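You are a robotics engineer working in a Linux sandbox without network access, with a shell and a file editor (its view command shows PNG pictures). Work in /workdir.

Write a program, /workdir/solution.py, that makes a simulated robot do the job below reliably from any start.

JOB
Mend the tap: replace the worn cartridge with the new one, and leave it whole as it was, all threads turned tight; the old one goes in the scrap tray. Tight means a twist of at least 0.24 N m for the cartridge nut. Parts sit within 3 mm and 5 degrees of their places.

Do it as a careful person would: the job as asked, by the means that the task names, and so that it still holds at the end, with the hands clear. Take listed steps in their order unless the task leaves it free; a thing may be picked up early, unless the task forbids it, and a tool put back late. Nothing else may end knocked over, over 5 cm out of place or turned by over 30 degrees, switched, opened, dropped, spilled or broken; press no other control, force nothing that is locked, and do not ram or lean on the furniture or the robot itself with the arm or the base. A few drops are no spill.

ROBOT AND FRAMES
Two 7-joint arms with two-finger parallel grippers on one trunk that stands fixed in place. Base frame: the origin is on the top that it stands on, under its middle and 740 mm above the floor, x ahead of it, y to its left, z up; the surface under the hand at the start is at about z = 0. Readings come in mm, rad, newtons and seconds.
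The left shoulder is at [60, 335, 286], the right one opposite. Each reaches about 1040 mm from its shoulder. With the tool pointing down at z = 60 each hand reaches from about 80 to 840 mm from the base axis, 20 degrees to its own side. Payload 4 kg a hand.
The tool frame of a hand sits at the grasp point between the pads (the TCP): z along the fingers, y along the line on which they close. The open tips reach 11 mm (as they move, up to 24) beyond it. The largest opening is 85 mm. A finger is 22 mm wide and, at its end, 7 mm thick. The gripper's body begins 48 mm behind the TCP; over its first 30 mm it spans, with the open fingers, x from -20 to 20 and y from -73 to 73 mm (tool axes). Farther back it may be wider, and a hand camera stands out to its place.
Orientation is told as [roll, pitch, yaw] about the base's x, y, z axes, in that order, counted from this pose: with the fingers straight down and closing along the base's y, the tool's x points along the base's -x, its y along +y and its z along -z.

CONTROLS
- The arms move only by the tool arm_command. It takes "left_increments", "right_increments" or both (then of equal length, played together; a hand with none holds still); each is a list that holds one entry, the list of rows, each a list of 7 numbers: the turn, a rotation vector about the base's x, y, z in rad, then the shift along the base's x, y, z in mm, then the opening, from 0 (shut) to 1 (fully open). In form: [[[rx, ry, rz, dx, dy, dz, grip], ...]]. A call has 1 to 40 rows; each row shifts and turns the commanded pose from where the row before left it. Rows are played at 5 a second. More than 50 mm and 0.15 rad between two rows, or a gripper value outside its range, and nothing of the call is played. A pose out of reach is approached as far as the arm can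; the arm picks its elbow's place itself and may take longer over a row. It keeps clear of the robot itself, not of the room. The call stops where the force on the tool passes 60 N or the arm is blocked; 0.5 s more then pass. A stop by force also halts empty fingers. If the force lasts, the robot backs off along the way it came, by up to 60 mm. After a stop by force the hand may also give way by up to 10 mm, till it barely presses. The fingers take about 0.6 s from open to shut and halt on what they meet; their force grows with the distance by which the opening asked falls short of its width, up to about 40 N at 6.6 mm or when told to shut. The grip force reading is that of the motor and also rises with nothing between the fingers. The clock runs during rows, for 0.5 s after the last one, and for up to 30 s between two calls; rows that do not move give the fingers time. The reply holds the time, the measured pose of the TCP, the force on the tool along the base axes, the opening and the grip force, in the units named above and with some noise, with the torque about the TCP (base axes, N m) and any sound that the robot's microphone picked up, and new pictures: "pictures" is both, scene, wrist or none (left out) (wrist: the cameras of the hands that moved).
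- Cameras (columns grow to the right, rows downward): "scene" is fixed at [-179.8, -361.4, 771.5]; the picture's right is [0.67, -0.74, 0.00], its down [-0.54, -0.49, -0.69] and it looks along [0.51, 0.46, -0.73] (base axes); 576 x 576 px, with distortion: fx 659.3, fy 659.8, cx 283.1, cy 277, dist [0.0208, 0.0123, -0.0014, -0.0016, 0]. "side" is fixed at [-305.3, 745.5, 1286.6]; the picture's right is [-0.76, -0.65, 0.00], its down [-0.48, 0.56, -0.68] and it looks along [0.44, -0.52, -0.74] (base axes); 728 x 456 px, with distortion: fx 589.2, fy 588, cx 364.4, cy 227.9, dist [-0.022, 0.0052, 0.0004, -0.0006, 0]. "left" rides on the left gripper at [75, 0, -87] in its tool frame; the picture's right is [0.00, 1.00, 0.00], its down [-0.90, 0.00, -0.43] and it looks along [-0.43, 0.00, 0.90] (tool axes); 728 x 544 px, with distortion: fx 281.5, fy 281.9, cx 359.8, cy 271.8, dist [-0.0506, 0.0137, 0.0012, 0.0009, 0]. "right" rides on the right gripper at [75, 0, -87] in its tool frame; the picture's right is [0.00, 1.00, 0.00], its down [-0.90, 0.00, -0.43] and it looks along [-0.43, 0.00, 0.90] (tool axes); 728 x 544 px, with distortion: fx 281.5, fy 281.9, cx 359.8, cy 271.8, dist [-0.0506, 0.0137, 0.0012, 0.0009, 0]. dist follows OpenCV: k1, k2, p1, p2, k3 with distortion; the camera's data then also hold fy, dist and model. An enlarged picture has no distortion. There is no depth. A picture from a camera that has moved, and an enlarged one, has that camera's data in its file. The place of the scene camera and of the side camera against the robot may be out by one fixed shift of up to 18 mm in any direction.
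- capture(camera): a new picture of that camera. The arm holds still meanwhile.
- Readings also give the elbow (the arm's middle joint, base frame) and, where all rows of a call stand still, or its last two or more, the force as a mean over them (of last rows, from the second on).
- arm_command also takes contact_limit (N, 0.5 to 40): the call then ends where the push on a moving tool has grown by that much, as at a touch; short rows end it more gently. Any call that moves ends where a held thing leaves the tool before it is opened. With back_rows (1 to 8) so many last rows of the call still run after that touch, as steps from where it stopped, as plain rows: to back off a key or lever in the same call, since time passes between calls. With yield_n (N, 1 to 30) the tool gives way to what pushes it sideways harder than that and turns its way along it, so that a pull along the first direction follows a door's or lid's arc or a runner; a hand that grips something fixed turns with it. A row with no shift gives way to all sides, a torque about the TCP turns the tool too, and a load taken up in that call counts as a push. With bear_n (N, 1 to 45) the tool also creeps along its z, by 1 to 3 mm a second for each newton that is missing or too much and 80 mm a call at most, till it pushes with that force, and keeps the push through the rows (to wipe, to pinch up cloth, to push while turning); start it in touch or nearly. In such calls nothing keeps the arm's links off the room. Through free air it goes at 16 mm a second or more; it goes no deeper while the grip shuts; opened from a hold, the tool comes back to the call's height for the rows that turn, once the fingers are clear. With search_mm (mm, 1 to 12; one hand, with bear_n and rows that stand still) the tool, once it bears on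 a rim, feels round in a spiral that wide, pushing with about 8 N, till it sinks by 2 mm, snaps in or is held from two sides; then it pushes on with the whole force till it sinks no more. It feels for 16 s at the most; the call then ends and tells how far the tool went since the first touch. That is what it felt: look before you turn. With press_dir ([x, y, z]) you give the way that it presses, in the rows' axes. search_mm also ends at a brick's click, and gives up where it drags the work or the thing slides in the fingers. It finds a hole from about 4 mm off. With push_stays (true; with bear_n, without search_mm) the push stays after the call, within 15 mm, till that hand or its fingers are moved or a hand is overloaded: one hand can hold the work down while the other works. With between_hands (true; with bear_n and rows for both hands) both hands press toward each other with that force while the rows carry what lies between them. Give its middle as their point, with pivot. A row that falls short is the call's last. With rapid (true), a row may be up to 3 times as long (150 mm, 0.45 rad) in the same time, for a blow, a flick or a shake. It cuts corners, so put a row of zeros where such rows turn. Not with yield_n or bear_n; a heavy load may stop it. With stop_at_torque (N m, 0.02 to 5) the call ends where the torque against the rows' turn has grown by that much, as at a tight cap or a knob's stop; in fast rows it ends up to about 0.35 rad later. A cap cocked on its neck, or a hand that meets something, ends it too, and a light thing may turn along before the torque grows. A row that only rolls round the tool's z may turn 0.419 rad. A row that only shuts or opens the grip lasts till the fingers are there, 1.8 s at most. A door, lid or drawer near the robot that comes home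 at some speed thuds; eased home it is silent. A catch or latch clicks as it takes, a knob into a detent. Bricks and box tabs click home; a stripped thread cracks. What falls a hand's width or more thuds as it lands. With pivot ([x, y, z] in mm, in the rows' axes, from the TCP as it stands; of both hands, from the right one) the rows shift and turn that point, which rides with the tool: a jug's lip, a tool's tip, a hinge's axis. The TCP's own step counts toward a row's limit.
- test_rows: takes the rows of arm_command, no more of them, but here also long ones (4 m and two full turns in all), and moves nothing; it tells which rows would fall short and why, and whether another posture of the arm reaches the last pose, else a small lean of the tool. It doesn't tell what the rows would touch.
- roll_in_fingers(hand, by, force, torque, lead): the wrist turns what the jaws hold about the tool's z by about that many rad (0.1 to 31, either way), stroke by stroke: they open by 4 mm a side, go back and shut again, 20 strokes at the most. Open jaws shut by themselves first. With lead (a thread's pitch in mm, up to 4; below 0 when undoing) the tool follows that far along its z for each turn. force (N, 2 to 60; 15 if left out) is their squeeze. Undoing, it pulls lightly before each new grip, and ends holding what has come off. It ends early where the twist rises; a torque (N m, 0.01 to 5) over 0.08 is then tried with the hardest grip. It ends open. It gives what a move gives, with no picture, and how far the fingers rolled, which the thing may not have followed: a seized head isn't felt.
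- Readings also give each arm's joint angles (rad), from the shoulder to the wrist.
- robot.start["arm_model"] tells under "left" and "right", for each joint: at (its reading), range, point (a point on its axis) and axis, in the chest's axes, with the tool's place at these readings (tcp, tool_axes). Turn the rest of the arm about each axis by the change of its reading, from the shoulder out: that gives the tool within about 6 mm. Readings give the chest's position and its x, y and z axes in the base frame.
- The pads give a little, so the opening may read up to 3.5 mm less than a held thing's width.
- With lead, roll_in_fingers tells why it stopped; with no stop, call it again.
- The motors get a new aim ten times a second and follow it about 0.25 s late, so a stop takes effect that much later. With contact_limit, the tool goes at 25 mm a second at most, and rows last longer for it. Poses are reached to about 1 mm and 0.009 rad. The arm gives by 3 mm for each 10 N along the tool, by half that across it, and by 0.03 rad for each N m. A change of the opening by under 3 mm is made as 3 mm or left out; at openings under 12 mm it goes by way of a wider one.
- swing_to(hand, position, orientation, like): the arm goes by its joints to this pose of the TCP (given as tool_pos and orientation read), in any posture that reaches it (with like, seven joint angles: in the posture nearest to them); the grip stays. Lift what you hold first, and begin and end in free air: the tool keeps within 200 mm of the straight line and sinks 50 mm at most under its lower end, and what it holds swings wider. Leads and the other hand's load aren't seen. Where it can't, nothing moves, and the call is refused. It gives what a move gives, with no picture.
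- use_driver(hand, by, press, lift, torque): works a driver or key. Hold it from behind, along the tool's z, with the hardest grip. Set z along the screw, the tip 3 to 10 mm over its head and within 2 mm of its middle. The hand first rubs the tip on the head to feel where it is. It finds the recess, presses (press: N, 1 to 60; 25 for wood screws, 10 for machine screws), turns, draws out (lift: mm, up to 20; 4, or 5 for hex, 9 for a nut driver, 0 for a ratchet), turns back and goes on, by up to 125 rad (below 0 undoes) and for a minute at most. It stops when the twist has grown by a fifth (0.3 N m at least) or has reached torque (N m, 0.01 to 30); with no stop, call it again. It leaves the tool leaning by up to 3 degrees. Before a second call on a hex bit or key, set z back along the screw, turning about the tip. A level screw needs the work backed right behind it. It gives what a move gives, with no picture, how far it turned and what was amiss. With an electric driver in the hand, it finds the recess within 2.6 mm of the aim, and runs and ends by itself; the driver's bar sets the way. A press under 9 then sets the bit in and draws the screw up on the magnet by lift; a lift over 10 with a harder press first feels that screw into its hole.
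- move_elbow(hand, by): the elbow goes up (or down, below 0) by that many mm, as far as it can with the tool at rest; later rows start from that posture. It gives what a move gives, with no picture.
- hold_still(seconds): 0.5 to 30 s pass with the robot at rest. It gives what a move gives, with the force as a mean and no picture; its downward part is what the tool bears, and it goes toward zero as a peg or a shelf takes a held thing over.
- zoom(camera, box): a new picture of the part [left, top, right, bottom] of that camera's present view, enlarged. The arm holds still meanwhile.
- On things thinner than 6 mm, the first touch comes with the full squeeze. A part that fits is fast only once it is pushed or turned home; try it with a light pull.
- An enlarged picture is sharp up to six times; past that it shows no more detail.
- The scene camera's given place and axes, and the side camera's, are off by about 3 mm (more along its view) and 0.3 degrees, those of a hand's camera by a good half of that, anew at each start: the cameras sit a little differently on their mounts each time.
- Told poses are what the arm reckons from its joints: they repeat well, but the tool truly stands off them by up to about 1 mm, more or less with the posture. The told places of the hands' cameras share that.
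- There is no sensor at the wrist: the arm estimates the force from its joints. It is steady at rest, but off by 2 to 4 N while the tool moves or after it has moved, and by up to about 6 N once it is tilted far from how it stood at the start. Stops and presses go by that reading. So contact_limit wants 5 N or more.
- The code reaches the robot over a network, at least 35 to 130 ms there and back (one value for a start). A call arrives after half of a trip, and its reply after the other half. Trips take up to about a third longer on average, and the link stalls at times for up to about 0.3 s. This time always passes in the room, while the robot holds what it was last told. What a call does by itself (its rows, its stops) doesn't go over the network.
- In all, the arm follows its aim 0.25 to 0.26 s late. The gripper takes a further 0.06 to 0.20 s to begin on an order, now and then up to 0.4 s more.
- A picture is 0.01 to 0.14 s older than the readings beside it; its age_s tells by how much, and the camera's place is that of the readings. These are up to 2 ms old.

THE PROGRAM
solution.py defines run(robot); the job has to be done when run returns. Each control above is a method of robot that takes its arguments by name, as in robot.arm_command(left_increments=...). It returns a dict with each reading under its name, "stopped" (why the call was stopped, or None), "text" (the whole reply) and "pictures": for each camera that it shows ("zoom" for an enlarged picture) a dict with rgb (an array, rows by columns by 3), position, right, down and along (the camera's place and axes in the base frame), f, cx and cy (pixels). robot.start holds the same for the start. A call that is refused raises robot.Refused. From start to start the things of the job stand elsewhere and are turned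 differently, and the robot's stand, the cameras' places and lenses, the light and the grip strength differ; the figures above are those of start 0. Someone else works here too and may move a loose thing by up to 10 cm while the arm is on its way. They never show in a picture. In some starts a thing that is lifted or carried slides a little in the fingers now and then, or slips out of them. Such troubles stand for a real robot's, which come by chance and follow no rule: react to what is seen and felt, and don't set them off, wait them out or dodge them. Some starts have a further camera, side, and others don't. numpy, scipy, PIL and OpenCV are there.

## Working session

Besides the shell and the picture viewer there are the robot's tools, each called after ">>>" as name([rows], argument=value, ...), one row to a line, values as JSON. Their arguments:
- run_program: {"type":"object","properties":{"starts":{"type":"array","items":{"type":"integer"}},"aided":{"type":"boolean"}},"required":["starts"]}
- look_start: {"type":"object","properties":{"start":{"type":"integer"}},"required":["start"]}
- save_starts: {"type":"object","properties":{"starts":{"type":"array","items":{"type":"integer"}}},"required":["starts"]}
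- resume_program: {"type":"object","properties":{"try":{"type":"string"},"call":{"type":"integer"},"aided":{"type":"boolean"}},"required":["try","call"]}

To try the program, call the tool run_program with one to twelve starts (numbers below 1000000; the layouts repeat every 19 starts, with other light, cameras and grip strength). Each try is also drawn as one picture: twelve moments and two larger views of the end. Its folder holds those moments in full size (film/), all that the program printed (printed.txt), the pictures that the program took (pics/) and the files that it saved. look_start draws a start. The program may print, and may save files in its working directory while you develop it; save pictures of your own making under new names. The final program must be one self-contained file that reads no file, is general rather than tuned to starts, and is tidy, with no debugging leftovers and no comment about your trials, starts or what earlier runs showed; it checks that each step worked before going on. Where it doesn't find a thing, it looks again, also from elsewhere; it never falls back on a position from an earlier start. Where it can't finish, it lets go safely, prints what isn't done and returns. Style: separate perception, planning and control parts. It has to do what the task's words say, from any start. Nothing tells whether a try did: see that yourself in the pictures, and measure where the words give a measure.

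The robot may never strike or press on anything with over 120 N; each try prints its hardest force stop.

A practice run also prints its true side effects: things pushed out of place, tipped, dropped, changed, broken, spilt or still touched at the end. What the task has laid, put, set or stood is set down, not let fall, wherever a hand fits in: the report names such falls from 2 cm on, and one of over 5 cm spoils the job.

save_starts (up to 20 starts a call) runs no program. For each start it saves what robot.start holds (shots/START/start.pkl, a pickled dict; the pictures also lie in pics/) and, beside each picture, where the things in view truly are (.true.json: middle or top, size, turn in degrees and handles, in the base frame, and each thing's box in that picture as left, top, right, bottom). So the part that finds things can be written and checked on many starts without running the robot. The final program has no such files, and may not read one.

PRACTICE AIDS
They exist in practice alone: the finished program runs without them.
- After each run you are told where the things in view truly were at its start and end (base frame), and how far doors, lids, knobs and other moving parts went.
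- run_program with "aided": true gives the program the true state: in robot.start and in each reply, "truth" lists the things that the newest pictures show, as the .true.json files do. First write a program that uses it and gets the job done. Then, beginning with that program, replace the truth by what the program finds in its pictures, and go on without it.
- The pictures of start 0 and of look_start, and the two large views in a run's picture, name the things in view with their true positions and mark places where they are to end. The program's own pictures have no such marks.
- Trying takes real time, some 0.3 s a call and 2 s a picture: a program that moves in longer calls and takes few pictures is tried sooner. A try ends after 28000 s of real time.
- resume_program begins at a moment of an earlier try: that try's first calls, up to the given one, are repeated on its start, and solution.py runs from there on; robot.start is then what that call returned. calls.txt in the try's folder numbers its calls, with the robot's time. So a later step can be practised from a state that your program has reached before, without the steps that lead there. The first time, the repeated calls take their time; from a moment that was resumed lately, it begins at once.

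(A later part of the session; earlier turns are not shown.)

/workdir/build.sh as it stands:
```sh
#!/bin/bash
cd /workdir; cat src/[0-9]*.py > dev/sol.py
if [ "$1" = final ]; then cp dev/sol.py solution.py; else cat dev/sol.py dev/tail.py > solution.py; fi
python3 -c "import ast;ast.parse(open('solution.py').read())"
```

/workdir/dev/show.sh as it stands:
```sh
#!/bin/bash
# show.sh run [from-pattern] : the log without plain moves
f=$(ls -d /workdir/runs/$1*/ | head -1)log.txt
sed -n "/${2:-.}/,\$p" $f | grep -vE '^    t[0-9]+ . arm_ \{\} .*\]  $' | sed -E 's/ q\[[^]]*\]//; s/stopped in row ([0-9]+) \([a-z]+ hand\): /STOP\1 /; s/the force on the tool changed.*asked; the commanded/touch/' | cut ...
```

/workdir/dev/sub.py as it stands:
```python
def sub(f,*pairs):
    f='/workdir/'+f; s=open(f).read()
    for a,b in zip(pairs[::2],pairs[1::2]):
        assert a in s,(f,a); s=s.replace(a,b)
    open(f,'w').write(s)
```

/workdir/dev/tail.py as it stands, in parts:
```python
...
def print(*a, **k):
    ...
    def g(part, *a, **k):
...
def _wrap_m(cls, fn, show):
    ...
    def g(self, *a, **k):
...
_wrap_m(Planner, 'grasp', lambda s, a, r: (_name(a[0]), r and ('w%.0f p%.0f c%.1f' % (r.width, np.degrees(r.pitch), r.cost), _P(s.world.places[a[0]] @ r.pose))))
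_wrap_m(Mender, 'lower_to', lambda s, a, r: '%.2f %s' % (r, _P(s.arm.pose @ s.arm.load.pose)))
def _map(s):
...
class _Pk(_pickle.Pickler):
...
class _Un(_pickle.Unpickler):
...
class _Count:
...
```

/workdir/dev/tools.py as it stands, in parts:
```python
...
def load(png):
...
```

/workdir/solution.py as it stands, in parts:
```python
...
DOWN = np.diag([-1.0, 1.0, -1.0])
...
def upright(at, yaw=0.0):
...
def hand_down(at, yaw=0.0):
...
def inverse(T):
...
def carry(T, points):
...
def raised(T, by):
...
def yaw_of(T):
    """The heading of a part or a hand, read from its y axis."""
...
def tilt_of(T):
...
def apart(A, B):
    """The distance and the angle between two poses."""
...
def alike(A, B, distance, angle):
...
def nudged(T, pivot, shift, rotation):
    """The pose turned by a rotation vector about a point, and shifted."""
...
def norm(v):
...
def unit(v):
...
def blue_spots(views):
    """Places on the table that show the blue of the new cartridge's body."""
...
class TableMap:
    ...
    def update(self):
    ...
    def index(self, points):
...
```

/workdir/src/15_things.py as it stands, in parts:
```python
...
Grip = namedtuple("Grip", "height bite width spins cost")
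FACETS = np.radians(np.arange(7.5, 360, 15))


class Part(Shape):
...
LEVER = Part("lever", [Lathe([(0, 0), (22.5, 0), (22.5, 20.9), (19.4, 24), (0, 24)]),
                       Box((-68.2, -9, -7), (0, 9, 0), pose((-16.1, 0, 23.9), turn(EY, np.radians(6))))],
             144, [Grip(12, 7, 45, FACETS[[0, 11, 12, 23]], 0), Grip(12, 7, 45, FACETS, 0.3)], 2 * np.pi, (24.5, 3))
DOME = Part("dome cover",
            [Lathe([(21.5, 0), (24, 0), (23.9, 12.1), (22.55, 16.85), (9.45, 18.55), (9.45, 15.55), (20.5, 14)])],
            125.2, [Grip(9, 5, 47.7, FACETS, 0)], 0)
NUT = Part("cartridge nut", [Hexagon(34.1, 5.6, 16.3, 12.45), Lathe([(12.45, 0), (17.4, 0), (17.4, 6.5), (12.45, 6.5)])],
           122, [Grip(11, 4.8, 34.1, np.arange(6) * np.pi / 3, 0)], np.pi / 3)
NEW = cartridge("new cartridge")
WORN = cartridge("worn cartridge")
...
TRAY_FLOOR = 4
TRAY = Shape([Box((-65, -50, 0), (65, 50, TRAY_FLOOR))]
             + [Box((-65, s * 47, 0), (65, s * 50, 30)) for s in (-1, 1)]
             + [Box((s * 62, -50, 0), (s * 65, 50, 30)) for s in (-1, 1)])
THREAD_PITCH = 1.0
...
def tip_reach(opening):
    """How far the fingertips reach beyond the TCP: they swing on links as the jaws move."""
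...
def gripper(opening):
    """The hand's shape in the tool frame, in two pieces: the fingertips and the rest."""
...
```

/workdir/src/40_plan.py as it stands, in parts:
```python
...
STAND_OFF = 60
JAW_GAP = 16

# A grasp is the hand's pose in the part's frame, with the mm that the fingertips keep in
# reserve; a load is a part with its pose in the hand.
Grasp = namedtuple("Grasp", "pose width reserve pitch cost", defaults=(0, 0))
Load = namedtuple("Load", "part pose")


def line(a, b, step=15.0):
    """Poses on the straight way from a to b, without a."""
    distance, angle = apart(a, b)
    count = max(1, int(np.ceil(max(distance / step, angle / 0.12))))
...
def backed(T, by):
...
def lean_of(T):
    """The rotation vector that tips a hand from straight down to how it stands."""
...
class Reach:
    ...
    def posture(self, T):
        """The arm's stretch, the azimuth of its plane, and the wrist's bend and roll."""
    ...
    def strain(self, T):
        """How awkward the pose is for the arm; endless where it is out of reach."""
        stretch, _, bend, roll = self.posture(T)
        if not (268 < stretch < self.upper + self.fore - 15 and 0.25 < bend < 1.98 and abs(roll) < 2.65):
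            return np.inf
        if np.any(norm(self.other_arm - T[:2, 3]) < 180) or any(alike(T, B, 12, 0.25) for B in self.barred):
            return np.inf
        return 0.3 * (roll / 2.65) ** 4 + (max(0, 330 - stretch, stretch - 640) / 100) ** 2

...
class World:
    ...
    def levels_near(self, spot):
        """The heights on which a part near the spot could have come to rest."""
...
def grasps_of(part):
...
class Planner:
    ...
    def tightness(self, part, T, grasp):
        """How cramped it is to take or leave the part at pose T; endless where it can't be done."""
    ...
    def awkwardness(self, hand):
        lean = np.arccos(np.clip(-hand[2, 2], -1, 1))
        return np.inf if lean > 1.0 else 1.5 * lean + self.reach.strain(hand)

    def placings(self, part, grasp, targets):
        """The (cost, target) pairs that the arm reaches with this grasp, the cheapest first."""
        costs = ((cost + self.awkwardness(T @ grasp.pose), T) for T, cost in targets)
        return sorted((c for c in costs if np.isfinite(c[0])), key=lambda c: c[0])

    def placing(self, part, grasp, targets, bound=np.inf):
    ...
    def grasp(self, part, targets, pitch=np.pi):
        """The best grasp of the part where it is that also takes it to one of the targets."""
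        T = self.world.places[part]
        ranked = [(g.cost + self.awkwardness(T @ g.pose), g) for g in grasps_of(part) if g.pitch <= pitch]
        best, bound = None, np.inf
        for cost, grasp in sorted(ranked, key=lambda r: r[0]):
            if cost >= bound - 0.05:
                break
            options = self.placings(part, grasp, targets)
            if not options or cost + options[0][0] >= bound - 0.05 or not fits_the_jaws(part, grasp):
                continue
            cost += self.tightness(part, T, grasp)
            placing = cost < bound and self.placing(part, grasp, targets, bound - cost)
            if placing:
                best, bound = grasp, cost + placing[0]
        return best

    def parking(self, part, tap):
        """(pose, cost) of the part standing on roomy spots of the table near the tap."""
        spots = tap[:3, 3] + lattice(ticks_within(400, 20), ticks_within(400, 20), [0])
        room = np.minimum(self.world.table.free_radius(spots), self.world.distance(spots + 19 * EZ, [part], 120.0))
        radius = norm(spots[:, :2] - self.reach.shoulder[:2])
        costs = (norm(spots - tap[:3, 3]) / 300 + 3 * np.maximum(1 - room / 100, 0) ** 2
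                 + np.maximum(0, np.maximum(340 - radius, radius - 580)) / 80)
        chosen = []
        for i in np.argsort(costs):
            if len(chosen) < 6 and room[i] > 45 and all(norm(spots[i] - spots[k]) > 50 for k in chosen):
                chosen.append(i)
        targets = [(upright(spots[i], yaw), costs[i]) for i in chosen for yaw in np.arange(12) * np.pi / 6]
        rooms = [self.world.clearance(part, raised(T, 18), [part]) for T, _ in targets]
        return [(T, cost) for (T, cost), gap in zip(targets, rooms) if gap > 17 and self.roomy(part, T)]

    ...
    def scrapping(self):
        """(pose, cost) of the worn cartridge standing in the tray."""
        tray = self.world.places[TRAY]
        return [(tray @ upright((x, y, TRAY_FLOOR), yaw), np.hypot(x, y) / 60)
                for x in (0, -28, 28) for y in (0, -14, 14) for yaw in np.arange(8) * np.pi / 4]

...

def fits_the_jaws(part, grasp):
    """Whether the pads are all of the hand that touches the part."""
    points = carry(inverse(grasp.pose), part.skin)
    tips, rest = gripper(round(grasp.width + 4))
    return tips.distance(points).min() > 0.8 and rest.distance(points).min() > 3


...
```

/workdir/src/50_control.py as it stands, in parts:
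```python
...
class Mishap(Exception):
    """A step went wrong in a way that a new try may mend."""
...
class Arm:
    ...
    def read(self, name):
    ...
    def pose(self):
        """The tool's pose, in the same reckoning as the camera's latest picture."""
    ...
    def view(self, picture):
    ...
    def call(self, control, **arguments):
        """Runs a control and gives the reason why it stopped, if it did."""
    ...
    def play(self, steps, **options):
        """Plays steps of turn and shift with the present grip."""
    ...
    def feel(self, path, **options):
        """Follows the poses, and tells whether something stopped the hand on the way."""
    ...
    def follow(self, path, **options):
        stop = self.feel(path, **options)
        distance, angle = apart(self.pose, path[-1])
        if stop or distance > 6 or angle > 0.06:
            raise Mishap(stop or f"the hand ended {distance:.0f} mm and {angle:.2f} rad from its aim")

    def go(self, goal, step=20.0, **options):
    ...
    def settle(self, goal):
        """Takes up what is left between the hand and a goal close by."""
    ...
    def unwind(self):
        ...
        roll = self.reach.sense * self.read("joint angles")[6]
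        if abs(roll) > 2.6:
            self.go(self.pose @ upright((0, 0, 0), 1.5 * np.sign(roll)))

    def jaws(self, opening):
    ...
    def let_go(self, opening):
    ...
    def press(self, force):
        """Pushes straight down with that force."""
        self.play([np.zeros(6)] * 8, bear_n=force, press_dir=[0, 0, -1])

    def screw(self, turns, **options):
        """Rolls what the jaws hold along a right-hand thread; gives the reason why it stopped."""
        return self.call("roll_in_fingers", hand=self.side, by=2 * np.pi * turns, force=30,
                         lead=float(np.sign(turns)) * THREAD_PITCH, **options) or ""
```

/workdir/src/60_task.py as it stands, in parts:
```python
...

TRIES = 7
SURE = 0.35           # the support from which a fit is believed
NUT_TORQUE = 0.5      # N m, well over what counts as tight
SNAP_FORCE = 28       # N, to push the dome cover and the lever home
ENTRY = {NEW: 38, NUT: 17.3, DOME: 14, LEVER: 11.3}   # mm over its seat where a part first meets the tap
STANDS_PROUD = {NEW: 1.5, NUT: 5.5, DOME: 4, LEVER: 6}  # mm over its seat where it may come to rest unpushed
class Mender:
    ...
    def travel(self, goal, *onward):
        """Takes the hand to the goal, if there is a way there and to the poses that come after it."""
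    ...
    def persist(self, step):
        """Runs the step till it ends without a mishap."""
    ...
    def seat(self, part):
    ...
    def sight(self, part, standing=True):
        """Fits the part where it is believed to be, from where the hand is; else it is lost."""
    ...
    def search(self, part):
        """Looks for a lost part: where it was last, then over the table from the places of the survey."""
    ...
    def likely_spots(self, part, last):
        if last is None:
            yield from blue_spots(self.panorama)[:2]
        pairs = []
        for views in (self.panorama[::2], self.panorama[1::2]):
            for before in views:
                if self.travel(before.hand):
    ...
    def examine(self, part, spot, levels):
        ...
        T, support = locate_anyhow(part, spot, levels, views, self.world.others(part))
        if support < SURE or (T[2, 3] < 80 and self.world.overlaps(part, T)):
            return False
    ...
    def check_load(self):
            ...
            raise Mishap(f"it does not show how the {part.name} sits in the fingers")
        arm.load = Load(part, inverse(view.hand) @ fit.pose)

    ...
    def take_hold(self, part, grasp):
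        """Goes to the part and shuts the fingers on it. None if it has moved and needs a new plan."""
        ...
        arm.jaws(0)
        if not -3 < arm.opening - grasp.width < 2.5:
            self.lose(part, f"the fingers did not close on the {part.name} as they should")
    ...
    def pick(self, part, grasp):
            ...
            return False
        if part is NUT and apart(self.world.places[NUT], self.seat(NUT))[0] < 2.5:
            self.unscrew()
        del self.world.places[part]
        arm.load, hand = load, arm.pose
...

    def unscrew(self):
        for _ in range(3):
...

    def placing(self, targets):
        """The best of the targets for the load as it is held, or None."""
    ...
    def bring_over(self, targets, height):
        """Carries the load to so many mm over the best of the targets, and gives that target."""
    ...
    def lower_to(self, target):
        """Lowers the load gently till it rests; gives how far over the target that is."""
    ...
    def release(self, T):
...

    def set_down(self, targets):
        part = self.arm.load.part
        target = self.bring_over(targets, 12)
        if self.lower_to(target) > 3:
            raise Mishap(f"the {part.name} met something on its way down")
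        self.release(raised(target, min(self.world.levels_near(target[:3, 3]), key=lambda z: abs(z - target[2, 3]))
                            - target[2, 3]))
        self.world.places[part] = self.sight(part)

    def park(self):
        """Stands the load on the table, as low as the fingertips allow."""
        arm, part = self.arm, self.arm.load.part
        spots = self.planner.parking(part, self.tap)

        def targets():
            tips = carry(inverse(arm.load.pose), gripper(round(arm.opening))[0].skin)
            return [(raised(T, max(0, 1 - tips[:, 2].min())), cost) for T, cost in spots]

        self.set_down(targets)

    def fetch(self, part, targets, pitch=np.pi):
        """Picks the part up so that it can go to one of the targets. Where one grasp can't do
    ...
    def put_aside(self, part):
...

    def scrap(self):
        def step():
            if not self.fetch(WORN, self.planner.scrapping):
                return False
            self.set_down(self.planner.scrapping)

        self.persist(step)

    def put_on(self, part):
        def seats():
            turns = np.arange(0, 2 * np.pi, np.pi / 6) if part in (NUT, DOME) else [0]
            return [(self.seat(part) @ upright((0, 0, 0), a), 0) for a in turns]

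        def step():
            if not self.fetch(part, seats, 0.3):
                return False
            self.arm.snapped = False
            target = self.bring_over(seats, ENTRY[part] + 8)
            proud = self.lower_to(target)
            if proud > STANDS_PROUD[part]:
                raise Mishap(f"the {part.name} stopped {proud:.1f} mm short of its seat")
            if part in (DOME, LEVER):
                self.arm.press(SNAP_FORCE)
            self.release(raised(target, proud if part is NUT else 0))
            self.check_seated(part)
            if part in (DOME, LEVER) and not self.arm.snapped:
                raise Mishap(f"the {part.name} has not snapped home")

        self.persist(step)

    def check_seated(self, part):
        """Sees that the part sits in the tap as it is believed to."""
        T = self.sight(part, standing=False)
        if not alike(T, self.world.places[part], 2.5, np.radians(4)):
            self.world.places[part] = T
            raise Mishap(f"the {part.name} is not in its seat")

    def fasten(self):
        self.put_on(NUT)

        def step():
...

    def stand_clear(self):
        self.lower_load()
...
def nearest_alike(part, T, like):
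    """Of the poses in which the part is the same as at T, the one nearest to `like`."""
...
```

```bash
cd /workdir && python3 - <<'E'
import sys; sys.path.insert(0,'dev')
from sub import sub
sub('src/15_things.py', """           122, [Grip(11, 4.8, 34.1, np.arange(6) * np.pi / 3, 0)], np.pi / 3)""",
"""           122, [Grip(11, 4.8, 34.1, FLATS, 0), Grip(11, 4.8, 39.4, FLATS + np.pi / 6, 0.7)], np.pi / 3)""",
"""FACETS = np.radians(np.arange(7.5, 360, 15))
""", """FACETS = np.radians(np.arange(7.5, 360, 15))
FLATS = np.radians(np.arange(0, 360, 60))
""")
sub('src/40_plan.py', """JAW_GAP = 16
""", """JAW_GAP = 16
MOST_LEAN = 1.03
""", """Load = namedtuple("Load", "part pose")
""", """Load = namedtuple("Load", "part pose")

# A target is a pose for a part. Where it may also be let go of tipped, to topple by
# itself, `tipping` is what that costs for each rad.
Target = namedtuple("Target", "pose cost tipping", defaults=(0, None))
""", """        if np.any(norm(self.other_arm - T[:2, 3]) < 180) or""", """        if np.any(norm(self.other_arm - backed(T, 170)[:2, 3]) < 170) or""",
"""np.inf if lean > 1.0 else""", """np.inf if lean > MOST_LEAN + 0.03 else""",
"""        costs = ((cost + self.awkwardness(T @ grasp.pose), T) for T, cost in targets)
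        return sorted((c for c in costs if np.isfinite(c[0])), key=lambda c: c[0])
""", """        options = [option for target in targets for option in eased(part, grasp, target)]
        costs = ((cost + self.awkwardness(T @ grasp.pose), T) for T, cost in options)
        return sorted((c for c in costs if np.isfinite(c[0])), key=lambda c: c[0])
""", """[:25]:""", """[:60]:""",
"""        ranked = [(g.cost + self.awkwardness(T @ g.pose), g) for g in grasps_of(part) if g.pitch <= pitch]
        best, bound = None, np.inf
        for cost, grasp in sorted(ranked, key=lambda r: r[0]):
            if cost >= bound - 0.05:
                break
            options = self.placings(part, grasp, targets)
            if not options or cost + options[0][0] >= bound - 0.05 or not fits_the_jaws(part, grasp):
                continue
            cost += self.tightness(part, T, grasp)
            placing = cost < bound and self.placing(part, grasp, targets, bound - cost)
            if placing:
                best, bound = grasp, cost + placing[0]
        return best
""", """        if not targets:
            return None
        grasps = [off_the_ground(part, T, g) for g in grasps_of(part) if g.pitch <= pitch and (T @ g.pose)[2, 2] < -0.4]
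        cheapest = min(targets, key=lambda target: target.cost)

        def least_to_come(grasp):
            tipped = max(0, grasp.pitch - MOST_LEAN) * (cheapest.tipping or 0)
            return cheapest.cost + 1.5 * min(grasp.pitch, MOST_LEAN) + tipped

        ranked = [(g.cost + self.awkwardness(T @ g.pose), least_to_come(g), g) for g in grasps]
        best, bound = None, np.inf
        for cost, to_come, grasp in sorted(ranked, key=lambda r: r[0] + r[1]):
            if cost + to_come >= bound - 0.08:
                break
            cost += self.tightness(part, T, grasp) if fits_the_jaws(part, grasp) else np.inf
            placing = cost + to_come < bound - 0.08 and self.placing(part, grasp, targets, bound - cost)
            if placing:
                best, bound = grasp, cost + placing[0]
        return best
""", '''        """(pose, cost) of the part standing on roomy spots of the table near the tap."""''',
'''        """Targets for the part to stand on roomy spots of the table near the tap."""''',
"""return [(T, cost) for (T, cost), gap in zip(targets, rooms)""", """return [Target(T, cost, 8) for (T, cost), gap in zip(targets, rooms)""",
'''        """(pose, cost) of the worn cartridge standing in the tray."""''', '''        """Targets for the worn cartridge in the tray."""''',
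"""        return [(tray @ upright((x, y, TRAY_FLOOR), yaw), np.hypot(x, y) / 60)""", """        return [Target(tray @ upright((x, y, TRAY_FLOOR), yaw), np.hypot(x, y) / 60, 0.3)""",
"""def fits_the_jaws(part, grasp):""", '''def lowest_tip(hand, opening):
    return min(carry(hand, gripper(round(w))[0].skin)[:, 2].min() for w in (opening, opening + JAW_GAP))


def off_the_ground(part, T, grasp):
    """The grasp moved up till the fingertips clear what the part lies on; it costs a poorer hold."""
    hand = T @ grasp.pose
    lack = max(0, carry(T, part.skin)[:, 2].min() + grasp.reserve + 0.1 - lowest_tip(hand, grasp.width))
    return grasp._replace(pose=inverse(T) @ raised(hand, lack), cost=grasp.cost + (lack / 20 if lack < 10 else np.inf))


def eased(part, grasp, target):
    """(pose, cost) pairs for a target: tipped where that's allowed and spares the hand from
    leaning too far, and as low as the part and the fingertips let it."""
    if target.tipping is None:
        return [target[:2]]
    lean, level, options = lean_of(target.pose @ grasp.pose), target.pose[2, 3], []
    pivot = carry(target.pose, part.pivot)
    for tip in {max(0, norm(lean) - most) for most in (MOST_LEAN, 0.9, 0.75, 0.3)}:
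        T = nudged(target.pose, pivot, 0, -unit(lean) * tip)
        rise = level - min(carry(T, part.skin)[:, 2].min(), lowest_tip(T @ grasp.pose, grasp.width) - 2.6)
        options.append((raised(T, rise), target.cost + target.tipping * tip + max(rise, 0) / 25))
    return options


def fits_the_jaws(part, grasp):''')

sub('src/50_control.py', """        stop = self.feel(path, **options)
        distance, angle = apart(self.pose, path[-1])
""", """        stop = self.feel(path, **options)
        if not stop and 6 < apart(self.pose, path[-1])[0] < 25:
            stop = self.feel(line(self.pose, path[-1]), **options)
        distance, angle = apart(self.pose, path[-1])
""", '''        """Pushes straight down with that force."""
        self.play([np.zeros(6)] * 8, bear_n=force, press_dir=[0, 0, -1])

    def screw(self, turns, **options):
        """Rolls what the jaws hold along a right-hand thread; gives the reason why it stopped."""
        return self.call("roll_in_fingers", hand=self.side, by=2 * np.pi * turns, force=30,
                         lead=float(np.sign(turns)) * THREAD_PITCH, **options) or ""
''', '''        """Pushes slowly straight down till it takes that force."""
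        self.feel(line(self.pose, raised(self.pose, -6 - 0.6 * force), 1.2), contact_limit=force)

    def roll(self, angle, rise=0.0):
        """Rolls the hand about its own axis, anticlockwise as seen from behind, and draws it back."""
        count = int(np.ceil(abs(angle) / 0.36))
        back = -self.pose[:3, 2]
        return self.play([np.r_[back * angle, back * rise] / count] * count) if count else None

    def screw_down(self, torque):
        """Turns what the jaws hold down its thread; tells whether the twist rose to the torque."""
        for _ in range(3):
            stop = self.call("roll_in_fingers", hand=self.side, by=4 * np.pi, force=30, lead=THREAD_PITCH, torque=torque)
            if stop:
                return "torque asked" in stop
        return False
''', """            self.go(self.pose @ upright((0, 0, 0), 1.5 * np.sign(roll)))""", """            self.roll(-1.5 * np.sign(roll))""")

s=open('src/60_task.py').read()
a=s.index("    def unscrew(self):"); b=s.index("    def placing(self, targets):")
s=s[:a]+'''    def unscrew(self, width):
        """Turns the held nut back, stroke by stroke, till a light pull takes it off its thread."""
        arm = self.arm
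        for _ in range(9):
            hand = arm.pose
            back = np.pi / 3 * np.floor((arm.reach.posture(hand)[3] + 2.5) / (np.pi / 3))
            arm.jaws(width + JAW_GAP)
            arm.roll(-back)
            arm.settle(upright(np.r_[self.tap[:2, 3], hand[2, 3]], yaw_of(hand) - back) @ pose(axes=DOWN))
            arm.jaws(0)
            hand, lead = arm.pose, THREAD_PITCH * STROKE / (2 * np.pi)
            arm.feel([raised(hand, 1)])
            if arm.roll(STROKE, lead):
                raise Mishap("the nut does not turn")
            low = arm.pose[2, 3]
            if not arm.feel(line(arm.pose, raised(arm.pose, 7), 1.5), contact_limit=9) and arm.pose[2, 3] > low + 4.5:
                return
            arm.feel([raised(arm.pose, hand[2, 3] + lead - arm.pose[2, 3])])
        raise Mishap("the nut does not come off its thread")

'''+s[b:]
a=s.index("    def set_down(self, targets):"); b=s.index("    def fetch(self")
s=s[:a]+'''    def set_down(self, targets):
        """Puts the load on the best of the targets; if it has to go there tipped, it is to be looked for."""
        part = self.arm.load.part
        target = self.bring_over(targets, 12)
        if self.lower_to(target) > 3:
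            raise Mishap(f"the {part.name} met something on its way down")
        if tilt_of(target) > 0.05:
            self.release(target)
            self.lost[part] = carry(self.world.places.pop(part), part.pivot)
        else:
            level = max(z for z in self.world.levels_near(target[:3, 3]) if z < target[2, 3] + 1)
            self.release(raised(target, level - target[2, 3]))
            self.world.places[part] = self.sight(part)

    def park(self):
        spots = self.planner.parking(self.arm.load.part, self.tap)
        self.set_down(lambda: spots)

'''+s[b:]
a=s.index("    def scrap(self):"); b=s.index("    def stand_clear(self):")
s=s[:a]+'''    def scrap(self):
        def step():
            if WORN in self.lost:
                self.search(WORN)
            in_tray = carry(inverse(self.world.places[TRAY]) @ self.world.places[WORN], WORN.middle)
            if np.all(np.abs(in_tray) < (55, 40, 45)):
                return True
            if self.fetch(WORN, self.planner.scrapping):
                self.set_down(self.planner.scrapping)
            return False

        self.persist(step)

    def put_on(self, part):
        def seats():
            turns = np.arange(0, 2 * np.pi, np.pi / 6) if part in (NUT, DOME) else [0]
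            return [Target(self.seat(part) @ upright((0, 0, 0), a)) for a in turns]

        def step():
            if not self.fetch(part, seats, 0.3):
                return False
            self.arm.snapped = False
            target = self.bring_over(seats, ENTRY[part] + 8)
            proud = self.lower_to(target)
            if proud > STANDS_PROUD[part]:
                raise Mishap(f"the {part.name} stopped {proud:.1f} mm short of its seat")
            if part is LEVER:
                self.arm.press(SNAP_FORCES[0])
            self.release(raised(target, proud if part is NUT else 0))
            if part in (DOME, LEVER):
                self.snap_home(part)
            self.check_seated(part)

        self.persist(step)

    def snap_home(self, part):
        """Pushes on the part's top with both fingertips till it is heard to snap."""
        arm = self.arm
        for force in SNAP_FORCES:
            if arm.snapped:
                return
            top = raised(self.seat(part), part.solids[0].rims[:, 1].max() + tip_reach(22))
            hand = min((top @ hand_down((0, 0, 0), a) for a in (0, np.pi)), key=arm.reach.strain)
            arm.jaws(22)
            if self.travel(raised(hand, 40), hand):
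                arm.go(raised(hand, STANDS_PROUD[part] + 2))
                arm.feel(line(arm.pose, hand, 1.5), contact_limit=6)
                arm.press(force - 4)
                arm.go(raised(hand, STAND_OFF))
        if not arm.snapped:
            raise Mishap(f"the {part.name} has not snapped home")

    def check_seated(self, part):
        """Sees that the part sits in the tap as it is believed to."""
        self.arm.jaws(max(self.arm.opening, 60))
        T = self.sight(part, standing=False)
        if not alike(T, self.world.places[part], 2.5, np.radians(4)):
            self.world.places[part] = T
            raise Mishap(f"the {part.name} is not in its seat")

    def fasten(self):
        def step():
            if NUT in self.lost or not self.on_tap(NUT):
                self.put_on(NUT)
            loose = self.world.places[NUT]
            grasp = self.planner.grasp(NUT, [Target(loose)], 0.01)
            if not grasp or not self.take_hold(NUT, grasp):
                return False
            tight = self.arm.screw_down(NUT_TORQUE)
            self.arm.let_go(grasp.width + JAW_GAP)
            self.arm.go(backed(self.arm.pose, STAND_OFF))
            self.world.places[NUT] = self.sight(NUT)
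            self.world.places[NUT] = T = self.sight(NUT, standing=False)
            if tight and alike(T, nearest_alike(NUT, self.seat(NUT) @ upright((0, 0, 0), yaw_of(T) - yaw_of(self.tap)), T), 1.5, 0.05):
                return True
            self.put_aside(NUT)
            return False

        self.persist(step)

    def on_tap(self, part):
        T = self.world.places[part]
        return norm(T[:2, 3] - self.tap[:2, 3]) < 45 and T[2, 3] > 70

'''+s[b:]
open('src/60_task.py','w').write(s)
sub('src/60_task.py', """            T = self.world.places[part]
            if norm(T[:2, 3] - self.tap[:2, 3]) < 45 and T[2, 3] > 70:
                if not self.fetch(part, lambda: self.planner.parking(part, self.tap), 0.01):
                    return False
                self.park()
""", """            if not self.on_tap(part):
                return True
            if self.fetch(part, lambda: self.planner.parking(part, self.tap), 0.01):
                self.park()
            return False
""", """TRIES = 7
""", """TRIES = 10
""", """SNAP_FORCE = 28       # N, to push the dome cover and the lever home
""", """SNAP_FORCES = 22, 28, 36   # N, tried in turn to push the dome cover and the lever home
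STROKE = 4 * np.pi / 3     # rad that the hand turns the nut back with one grip
""", """        if part is NUT and apart(self.world.places[NUT], self.seat(NUT))[0] < 2.5:
            self.unscrew()
""", """        if part is NUT and apart(self.world.places[NUT], self.seat(NUT))[0] < 4:
            self.unscrew(grasp.width)
""", """if not -3 < arm.opening - grasp.width < 2.5:""", """if not -7 < arm.opening - grasp.width < 2.5:""",
"""        arm.load = Load(part, inverse(view.hand) @ fit.pose)""", """        arm.load = Load(part, nearest_alike(part, inverse(view.hand) @ fit.pose, arm.load.pose))""",
"""        if last is None:
            yield from blue_spots(self.panorama)[:2]
""", """        if last is None:
            yield from blue_spots(self.panorama)[:2]
        elif last[2] < 70:
            yield last
""", """        if support < SURE or (T[2, 3] < 80""", """        if support < FOUND or (T[2, 3] < 80""",
"""SURE = 0.35           # the support from which a fit is believed
""", """SURE = 0.35           # the support from which a fit is believed where the part is expected
FOUND = 0.47          # and where it is searched for
""")
sub('dev/tail.py', "_wrap_m(Mender, 'lower_to'", "_wrap_m(Planner, 'parking', lambda s, a, r: (len(r), sorted({(round(t.pose[0,3]), round(t.pose[1,3]), round(float(t.cost),1)) for t in r}, key=lambda x: x[2])[:3]))\n_wrap_m(Mender, 'lower_to'")
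E
./build.sh && cat >> solution.py <<'E'
def run(robot):
    robot = _ctx['robot'] = _Count(robot)
    m = Mender.__new__(Mender); m.__dict__.update(_Un(open('/workdir/runs/020_start1/state2.pkl','rb')).load())
    for a in m.arms.values(): a.reading = robot.start; a.reach.other_arm, a.reach.barred = np.zeros((0, 2)), []
    try:
        for k in range(2):
            m.put_on(DOME); m.put_on(LEVER); print('== on')
            m.put_aside(LEVER); m.put_aside(DOME); print('== off')
        m.put_aside(NUT); print('== nut off', robot.n)
        _Pk(open('state3.pkl', 'wb')).dump(m.__dict__)
    except Exception: print('Traceback', _tb.format_exc())
E
```

```text
(no output)
```

>>> resume_program(try="020_start1", call=73)

```text
start 1: the program ran to its end; ended at 443 s after 254 calls; force stops 0; side effects: none; picture: runs/023_start1/film.png
truly, at the start (base frame, mm): new cartridge middle [299.0, -90.0, 34.0], turned -72.0 degrees; dome cover middle [320.0, 120.0, 134.0], turned -90.0 degrees; tap lever middle [289.0, 120.0, 160.0], turned -90.0 degrees; scrap top [179.0, 18.0, 4.0], turned -92.0 degrees; scrap tray middle [179.0, 18.0, 15.0], turned -92.0 degrees
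truly, at the end (base frame, mm): new cartridge middle [299.0, -90.0, 34.0], turned -72.0 degrees; cartridge nut middle [520.0, -140.0, 8.0], turned -90.0 degrees; dome cover middle [520.0, -20.0, 9.0], turned -57.0 degrees; tap lever middle [133.0, 165.0, 16.0], turned -61.0 degrees; worn cartridge middle [320.0, 120.0, 121.0], turned -90.0 degrees; scrap top [179.0, 18.0, 4.0], turned -92.0 degrees; pine offcut middle [660.0, -240.0, 10.0], turned -91.0 degrees; scrap tray middle [179.0, 18.0, 15.0], turned -92.0 degrees
```

```bash
cd /workdir; dev/show.sh 023 . 150 | grep -vE "parking|held|standing" 
```

```text
  grasp ('DOME', ('w48 p0 c0.0', '(519.60 -20.08 25.36|y-82.5 t0.0)')) [0.6s]
    t114 r arm_ {'contact_limit': 9} (519.12 -19.81 25.14|y-82.6 t0.2) w64.3 F[ 0.4 -0.5  0.9]  
    t130 r arm_ {'contact_limit': 6} (319.86 120.06 151.66|y-112.4 t0.8) w47.7 F[-2.  -0.2  0.9] STOP13 touch 
  lower_to 0.66 (319.92 119.99 125.86|y-0.2 t0.0) [6.5s]
    t138 r arm_ {'contact_limit': 6} (320.12 119.69 170.06|y179.7 t0.3) w22.1 F[-1.8  0.5  3.8]  
    t141 r arm_ {'contact_limit': 18} (319.92 119.80 168.96|y179.7 t0.2) w22.1 F[-0.3 -0.5  0.2] STOP11 touch ['heard: snap']
  #4 near DOME (320.02 120.04 123.84|y-0.0 t1.0) s=0.76  [0.1s]
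  grasp ('LEVER', ('w45 p0 c0.0', '(160.94 180.54 26.79|y-144.1 t0.0)')) [0.1s]
    t151 r arm_ {'contact_limit': 9} (160.46 179.53 26.87|y-143.9 t0.1) w60.2 F[-0.8 -1.   1.9]  
    t166 r arm_ {'contact_limit': 6} (320.04 120.08 172.13|y-173.6 t0.3) w44.5 F[-1.2 -0.8  1.4] STOP12 touch 
  lower_to 0.63 (319.71 120.20 144.63|y-0.1 t0.0) [6.3s]
    t170 r arm_ {'contact_limit': 22} (319.74 120.28 170.54|y-173.1 t0.6) w44.5 F[-1.2 -1.1  1. ] STOP13 touch ['heard: snap']
  #8 near LEVER (319.46 120.04 142.72|y-0.7 t0.3) s=0.71  [0.1s]
== on
  grasp ('LEVER', ('w45 p0 c0.0', '(319.96 120.03 170.79|y-172.8 t0.0)')) [0.0s]
    t178 r arm_ {'contact_limit': 9} (320.25 121.02 169.86|y-174.1 t0.3) w60.5 F[ 0.  -2.9 -0.1]  
    t184 r arm_ {} (319.65 120.42 230.96|y-174.0 t0.2) w44.5 F[-1.4 -0.7 -0.4]  ['heard: pop']
    t193 r arm_ {'contact_limit': 6} (160.41 180.63 26.12|y-143.6 t0.4) w44.5 F[-0.2 -0.6  2.6]  
  lower_to -1.40 (159.74 180.12 -1.40|y30.3 t0.0) [4.1s]
  grasp ('DOME', ('w48 p0 c0.0', '(319.96 120.03 150.56|y-112.8 t0.0)')) [0.7s]
    t204 r arm_ {'contact_limit': 9} (320.14 120.96 150.48|y-112.7 t0.0) w63.7 F[-2.2 -1.1  0.4]  
    t210 r arm_ {} (320.34 119.46 211.48|y-112.7 t0.2) w47.7 F[-1.5 -1.4 -0.3]  ['heard: pop']
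    t219 r arm_ {'contact_limit': 6} (519.79 -19.23 25.64|y-82.5 t0.1) w47.7 F[-0.3 -1.8  2.4]  
  lower_to -0.71 (519.78 -19.62 -0.71|y29.9 t0.0) [4.3s]
== off
  grasp ('DOME', ('w48 p0 c0.0', '(519.64 -19.11 25.36|y-82.5 t0.0)')) [0.5s]
    t227 r arm_ {'contact_limit': 9} (519.32 -19.54 25.03|y-82.5 t0.3) w63.7 F[-2.3  0.9  1.3]  
    t242 r arm_ {'contact_limit': 6} (320.46 120.45 151.72|y-112.6 t0.2) w47.7 F[-1.2 -1.6  1.6] STOP13 touch 
  lower_to 0.83 (320.25 120.34 126.03|y-0.1 t0.0) [5.6s]
    t251 r arm_ {'contact_limit': 6} (319.94 120.29 170.23|y179.9 t0.0) w22.4 F[-0.3 -1.7  3.5] STOP4 touch  
    t254 r arm_ {'contact_limit': 18} (320.04 120.58 170.23|y179.9 t0.2) w22.4 F[-0.8 -1.2  1.9] STOP12 touch 
    t259 r arm_ {'contact_limit': 6} (319.64 120.09 170.13|y-180.0 t0.0) w22.4 F[-1.  -1.1  2.9]  
    t263 r arm_ {'contact_limit': 24} (320.74 122.48 169.33|y-180.0 t0.4) w18.9 F[-1.7 -2.9  1.6] STOP16 touch ['heard: snap']
  #20 near DOME (319.72 120.41 123.75|y0.0 t1.0) s=0.75  [0.1s]
  grasp ('LEVER', ('w45 p0 c0.0', '(160.30 180.47 26.79|y-143.6 t0.0)')) [0.1s]
    t273 r arm_ {'contact_limit': 9} (159.98 180.91 27.78|y-143.9 t0.3) w60.2 F[-1.4 -0.9  0.3]  
    t288 r arm_ {'contact_limit': 6} (319.95 120.26 172.95|y-172.4 t0.2) w44.8 F[-1.1 -1.9  0.4] STOP11 touch 
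  lower_to 1.10 (319.90 120.34 145.10|y-0.3 t0.0) [4.2s]
    t292 r arm_ {'contact_limit': 22} (320.05 120.15 171.55|y-172.3 t0.5) w44.5 F[-0.8 -2.2  1. ] STOP13 touch ['heard: snap']
  #24 near LEVER (319.32 120.17 142.98|y1.3 t0.2) s=0.70  [0.1s]
== on
  grasp ('LEVER', ('w45 p0 c0.0', '(319.96 120.03 170.79|y-172.8 t0.0)')) [0.0s]
    t300 r arm_ {'contact_limit': 9} (320.15 120.12 170.64|y-171.3 t0.1) w60.8 F[-0.7 -1.2 -1.9]  
    t305 r arm_ {} (319.95 119.92 231.14|y-170.9 t0.1) w44.5 F[-2.4 -1.3 -1.4]  ['heard: pop']
    t314 r arm_ {'contact_limit': 6} (160.87 180.20 26.43|y-142.8 t0.0) w44.5 F[-1.   0.   1.2]  
  lower_to -1.23 (160.25 179.83 -1.23|y30.0 t0.0) [2.8s]
  grasp ('DOME', ('w48 p0 c0.0', '(319.96 120.03 150.56|y-112.8 t0.0)')) [0.6s]
    t324 r arm_ {'contact_limit': 9} (320.67 120.92 150.09|y-112.9 t0.0) w63.7 F[-1.2 -0.1  0.4]  
    t330 r arm_ {} (320.27 120.11 210.29|y-112.9 t0.0) w48.0 F[-3.  -1.2 -0.8]  ['heard: pop']
    t338 r arm_ {'contact_limit': 6} (520.25 -20.46 25.05|y-82.5 t0.7) w48.0 F[-3.1 -0.3  2.7]  
  lower_to -0.62 (520.13 -20.10 -0.62|y30.1 t0.0) [3.8s]
== off
  grasp ('NUT', ('w34 p0 c0.0', '(319.96 120.03 151.37|y-120.3 t0.0)')) [0.3s]
    t349 r arm_ {'contact_limit': 9} (320.40 120.16 150.84|y-120.2 t0.1) w50.6 F[-1.5 -0.9  1.2]  
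    t363 r arm_ {'contact_limit': 9} (320.08 119.42 151.93|y-0.2 t0.5) w33.9 F[-1.5 -2.7 -1.2] STOP5 touch  
    t378 r arm_ {'contact_limit': 9} (319.58 119.41 152.73|y-0.5 t0.4) w33.9 F[-1.8 -1.4  0.1] STOP4 touch  
    t393 r arm_ {'contact_limit': 9} (320.19 119.41 153.13|y0.2 t0.2) w33.9 F[-6.  -7.3 -0.5] STOP4 touch  
    t409 r arm_ {'contact_limit': 9} (319.88 119.41 153.33|y-0.1 t0.4) w33.9 F[-3.1 -2.9 -1.6] STOP4 touch  
    t427 r arm_ {'contact_limit': 9} (319.39 119.92 161.94|y-0.6 t0.4) w33.9 F[-0.2 -2.  -0.9]  
    t441 r arm_ {'contact_limit': 6} (520.00 -139.32 28.60|y-120.2 t0.8) w33.9 F[-1.1  0.3  2.4] STOP8 touch  
  lower_to -1.34 (519.55 -140.09 -1.34|y-0.1 t0.0) [3.7s]
== nut off 254
```

```bash
cd /workdir && python3 - <<'E'
import sys; sys.path.insert(0,'dev')
from sub import sub
sub('src/60_task.py', "SNAP_FORCES = 22, 28, 36 ", "SNAP_FORCES = 22, 27, 34 ", "arm.press(force - 4)", "arm.press(force)",
"""        T = self.sight(part, standing=False)
        if not alike(T, self.world.places[part], 2.5, np.radians(4)):
""", """        T, seat = self.sight(part, standing=False), self.world.places[part]
        if not alike(raised(T, np.clip(seat[2, 3] - T[2, 3], -1, 2)), seat, 2, np.radians(3.5)):
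""")
E
./build.sh
```

```text
(no output)
```

>>> run_program(starts=[3,8,17,12])

```text
start 3: the program ran to its end; ended at 474 s after 283 calls; force stops 0; side effects: none; picture: runs/024_start3/film.png
truly, at the start (base frame, mm): new cartridge middle [441.0, -275.0, 34.0], turned 19.0 degrees; dome cover middle [354.0, -184.0, 134.0], turned -45.0 degrees; tap lever middle [331.0, -206.0, 160.0], turned -45.0 degrees; scrap top [264.0, -486.0, 4.0], turned -63.0 degrees; leaflet middle [390.0, 123.0, 133.0], turned -31.0 degrees; scrap tray middle [264.0, -486.0, 15.0], turned -63.0 degrees
truly, at the end (base frame, mm): new cartridge middle [354.0, -184.0, 121.0], turned -46.0 degrees; dome cover middle [354.0, -184.0, 134.0], turned -97.0 degrees; tap lever middle [198.0, -51.0, 16.0], turned -30.0 degrees; worn cartridge middle [266.0, -488.0, 38.0], turned -60.0 degrees; scrap top [264.0, -486.0, 4.0], turned -63.0 degrees; leaflet middle [390.0, 123.0, 133.0], turned -31.0 degrees; scrap tray middle [264.0, -486.0, 15.0], turned -63.0 degrees
Could not push on the dome cover: there is no way to take hold of the dome cover.
real 905s cpu 27s calls 204

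start 8: the program ran to its end; ended at 243 s after 174 calls; force stops 0; side effects: none; picture: runs/024_start8/film.png
truly, at the start (base frame, mm): new cartridge middle [250.0, -147.0, 17.0], turned -138.0 degrees; dome cover middle [240.0, 71.0, 134.0], turned -135.0 degrees; tap lever middle [218.0, 93.0, 160.0], turned -135.0 degrees; scrap top [84.0, 164.0, 4.0], turned -114.0 degrees; leaflet middle [623.0, -31.0, 133.0], turned -141.0 degrees
truly, at the end (base frame, mm): new cartridge middle [250.0, -147.0, 17.0], turned -138.0 degrees; cartridge nut middle [361.0, -28.0, 8.0], turned -120.0 degrees; dome cover middle [-80.0, 132.0, 9.0], turned -120.0 degrees; tap lever middle [476.0, 119.0, 16.0], turned 151.0 degrees; worn cartridge middle [96.0, 161.0, 38.0], turned -116.0 degrees; scrap top [84.0, 164.0, 4.0], turned -114.0 degrees; scrap tray middle [84.0, 164.0, 15.0], turned -114.0 degrees
Could not put in the new cartridge: there is no way to take hold of the new cartridge.
real 539s cpu 24s calls 122

start 17: the program ran to its end; ended at 238 s after 174 calls; force stops 0; side effects: none; picture: runs/024_start17/film.png
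truly, at the start (base frame, mm): new cartridge middle [441.0, -120.0, 34.0], turned -93.0 degrees; dome cover middle [320.0, -80.0, 134.0], turned -90.0 degrees; tap lever middle [289.0, -80.0, 160.0], turned -90.0 degrees; scrap top [181.0, -165.0, 4.0], turned -88.0 degrees; leaflet middle [616.0, 118.0, 133.0], turned -84.0 degrees; scrap tray middle [181.0, -165.0, 15.0], turned -88.0 degrees
truly, at the end (base frame, mm): new cartridge middle [441.0, -120.0, 34.0], turned -93.0 degrees; cartridge nut middle [439.0, 101.0, 8.0], turned -119.0 degrees; dome cover middle [180.0, -20.0, 9.0], turned -90.0 degrees; tap lever middle [313.0, 136.0, 16.0], turned -120.0 degrees; worn cartridge middle [181.0, -167.0, 38.0], turned -91.0 degrees; scrap top [182.0, -165.0, 4.0], turned -88.0 degrees; scrap tray middle [182.0, -165.0, 15.0], turned -88.0 degrees
Could not put in the new cartridge: there is no way to take hold of the new cartridge.
real 537s cpu 19s calls 123

start 12: the program ran to its end; ended at 550 s after 327 calls; force stops 0; side effects: none; picture: runs/024_start12/film.png
truly, at the start (base frame, mm): new cartridge middle [262.0, 59.0, 34.0], turned 15.0 degrees; dome cover middle [270.0, 270.0, 134.0], turned -90.0 degrees; tap lever middle [239.0, 270.0, 160.0], turned -90.0 degrees; scrap top [2.0, 151.0, 4.0], turned -55.0 degrees; leaflet middle [557.0, 454.0, 133.0], turned -105.0 degrees; pine offcut middle [610.0, -90.0, 10.0], turned -91.0 degrees
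truly, at the end (base frame, mm): new cartridge middle [270.0, 270.0, 121.0], turned -88.0 degrees; dome cover middle [270.0, 270.0, 134.0], turned -61.0 degrees; tap lever middle [149.0, 40.0, 16.0], turned -2.0 degrees; worn cartridge middle [15.0, 162.0, 38.0], turned -56.0 degrees; scrap top [2.0, 151.0, 4.0], turned -55.0 degrees; leaflet middle [557.0, 454.0, 133.0], turned -105.0 degrees; scrap tray middle [2.0, 151.0, 15.0], turned -55.0 degrees
Could not push on the dome cover: there is no way to take hold of the dome cover.
real 1032s cpu 41s calls 220
```

```bash
cd /workdir; sed -i "s/| cut -c1-/| grep -v parking | cut -c1-/" dev/show.sh; dev/show.sh 024_start3 "step 4 done" 160 | grep -v "'contact_limit': 9"; echo; dev/show.sh 024_start12 "step 6 done" 160| grep -v "'contact_limit': 9"; for s in 8 17; do grep -E "anyhow|survey" runs/024_start$s/log.txt | cut -c1-300; done
```

```text
== step 4 done (put the worn cartridge in the scrap tray) call 186 t=249
  grasp ('NEW', ('w9 p0 c0.1', '(433.96 -254.79 72.83|y-71.6 t151.1)')) [0.3s]
  #18 near NEW (446.62 -291.52 3.77|y108.6 t29.4) s=0.73  [0.1s]
  #19 held NEW (445.81 -290.28 62.07|y111.2 t27.5) s=0.81 moved [1.23 0.01 1.18] [ 0.01  1.88 -2.96] [0.3s]
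  #20 held NEW (352.83 -184.28 133.18|y44.2 t0.0) s=0.80 moved [ 0.09 -0.01 -0.06] [-0.02  0.38  0.37] [0.3s]
    t277 r arm_ {'contact_limit': 6} (353.65 -183.68 166.09|y-136.9 t2.4) w8.9 F[-0.6 -0.4  2.2]  
  lower_to -0.61 (352.95 -184.30 86.39|y45.3 t0.0) [5.6s]
  #21 near NEW (353.40 -184.05 86.17|y44.3 t0.2) s=0.73  [0.1s]
== step 5 done (put in the new cartridge) call 208 t=282
  grasp ('NUT', ('w34 p0 c0.0', '(614.23 -183.24 29.37|y120.7 t0.0)')) [1.1s]
  #22 standing NUT (614.53 -182.96 0.00|y0.7 t0.0) s=0.82  [0.2s]
  #23 held NUT (614.09 -182.70 59.07|y0.5 t0.3) s=0.65 moved [-0.47  0.    0.65] [-0.   -0.4   0.18] [0.3s]
  #24 held NUT (352.55 -184.48 144.40|y75.4 t0.0) s=0.74 moved [-0.66 -0.01  2.86] [ 0.02 -0.12 -0.25] [0.3s]
  #25 held NUT (353.56 -183.66 147.28|y74.9 t0.4) s=0.71 moved [ 0.01  0.01 -0.  ] [ 0.03  0.01 -0.01] [0.3s]
    t311 r arm_ {'contact_limit': 6} (354.71 -183.39 158.13|y-165.0 t1.1) w34.0 F[-1.3 -2.3 -1.3] STOP12 touch 
  lower_to 3.56 (353.53 -183.59 125.56|y75.0 t0.0) [4.6s]
  #26 near NUT (353.63 -183.59 125.32|y74.9 t0.4) s=0.87  [0.1s]
  grasp ('NUT', ('w34 p0 c0.0', '(353.26 -183.90 154.93|y-165.1 t0.0)')) [0.2s]
  #27 standing NUT (353.62 -183.31 125.56|y134.8 t0.0) s=0.83  [0.2s]
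    t386 r roll {'by': 12.566370614359172, 'force': 30, 'lead': 1.0, 'torque': 0.5} (353.67 -183.33 153.52|y-165.0 t0.3) w51.2 F[-0.7  0.  -3.1]  ['fingers roll
    t420 r roll {'by': 12.566370614359172, 'force': 30, 'lead': 1.0, 'torque': 0.5} (353.76 -184.24 152.52|y39.7 t0.3) w51.2 F[-1.  -1.1 -2. ] the twist at the 
  #28 standing NUT (352.34 -184.72 125.56|y98.6 t0.0) s=0.59  [0.1s]
  #29 near NUT (353.14 -184.13 122.20|y98.6 t1.0) s=0.80  [0.1s]
== step 6 done (screw the nut tight) call 247 t=423
  grasp ('DOME', ('w48 p0 c0.0', '(393.59 -403.77 25.36|y172.5 t0.0)')) [0.2s]
  #30 standing DOME (393.64 -403.74 -0.00|y0.4 t0.0) s=0.67  [0.1s]
  #31 held DOME (393.03 -403.70 60.30|y2.7 t0.5) s=0.74 moved [-0.19  0.01  0.46] [ 0.03  0.63 -2.7 ] [0.2s]
  #32 held DOME (353.85 -183.75 147.42|y-12.2 t0.0) s=0.79 moved [ 0.14 -0.   -0.17] [ 0.02  0.12 -2.91] [0.2s]
    t450 r arm_ {'contact_limit': 6} (353.31 -183.91 151.58|y157.5 t1.0) w46.5 F[ 0.5 -0.4 -0.4] STOP12 touch 
  lower_to 0.92 (353.06 -184.05 126.12|y-15.0 t0.0) [5.0s]
    t459 r arm_ {'contact_limit': 6} (353.39 -184.12 169.58|y-134.8 t0.0) w22.4 F[-1.  -0.2  2.3]  
    t462 r arm_ {'contact_limit': 22} (354.39 -184.22 168.68|y-134.8 t0.0) w12.9 F[-0.6 -1.6  0.6] STOP9 touch  ['heard: snap']
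  #33 near DOME (353.36 -183.31 124.41|y-15.1 t7.0) s=0.53  [0.1s]
Trying again: the dome cover is not in its seat.
  grasp ('DOME', ('w48 p0 c0.0', '(352.26 -186.19 149.58|y-112.6 t173.0)')) [1.0s]
  #34 near DOME (352.11 -185.55 120.30|y-15.1 t6.6) s=0.50  [0.1s]
  grasp ('DOME', None) [0.5s]
  grasp ('DOME', None) [0.9s]
Could not push on the dome cover: there is no way to take hold of the dome cover.
Not done: push on the dome cover; push on the lever.
real 905s cpu 27s calls 204

== step 6 done (screw the nut tight) call 295 t=505
  grasp ('DOME', ('w48 p0 c0.0', '(129.44 171.85 25.36|y-82.5 t0.0)')) [1.9s]
  #36 standing DOME (129.58 171.69 -0.00|y29.7 t0.0) s=0.56  [0.1s]
  #37 held DOME (129.64 171.09 59.41|y25.3 t0.4) s=0.76 moved [-0.8  -0.15  1.53] [-0.06  0.49  4.71] [0.2s]
  #38 held DOME (270.13 271.30 147.48|y26.3 t0.0) s=0.78 moved [ 0.17 -0.03 -0.18] [-0.03  0.46  3.71] [0.2s]
    t530 r arm_ {'contact_limit': 6} (270.22 271.41 151.72|y-82.4 t1.0) w47.6 F[-2.3 -0.7  4. ]  
  lower_to 0.18 (270.15 270.57 125.38|y30.0 t0.0) [4.6s]
    t540 r arm_ {'contact_limit': 6} (270.57 270.25 170.02|y-179.8 t0.2) w21.9 F[-2.2 -1.7  5.5]  
    t543 r arm_ {'contact_limit': 22} (270.17 270.75 169.02|y-179.8 t0.3) w18.0 F[-1.5 -2.   3.6] STOP15 touch ['heard: snap']
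  #39 near DOME (268.39 271.06 120.73|y30.1 t5.7) s=0.50  [0.1s]
Trying again: the dome cover is not in its seat.
  grasp ('DOME', None) [0.4s]
  grasp ('DOME', None) [0.6s]
Could not push on the dome cover: there is no way to take hold of the dome cover.
Not done: push on the dome cover; push on the lever.
real 1032s cpu 41s calls 220
  #1 anyhow NEW (226.87 -121.26 16.90|y-47.6 t90.6) s=0.59  [2.4s]
  survey ('right', '(240.26 70.80 0.00|y-45.1 t0.0)', {'SPOUT': '(240.26 70.80 0.00|y-79.1 t0.0)', 'BLOCK': '(127.03 -140.66 -0.00|y134.8 t0.0)', 'TRAY': '(83.71 164.64 -0.00|y66.2 t0.0)', 'NEW': '(226.87 -121.26 16.90|y-47.6 t90.6)'}) [134.2s]
  #1 anyhow NEW (440.44 -119.67 -0.94|y-1.9 t0.5) s=0.59  [0.6s]
  survey ('left', '(319.65 -79.42 0.00|y-0.3 t0.0)', {'SPOUT': '(319.65 -79.42 0.00|y-34.3 t0.0)', 'BLOCK': '(389.40 -309.38 0.00|y179.8 t0.0)', 'TRAY': '(180.90 -164.35 -0.00|y91.0 t0.0)', 'NEW': '(440.44 -119.67 0.00|y-1.9 t0.0)'}) [135.3s]
```

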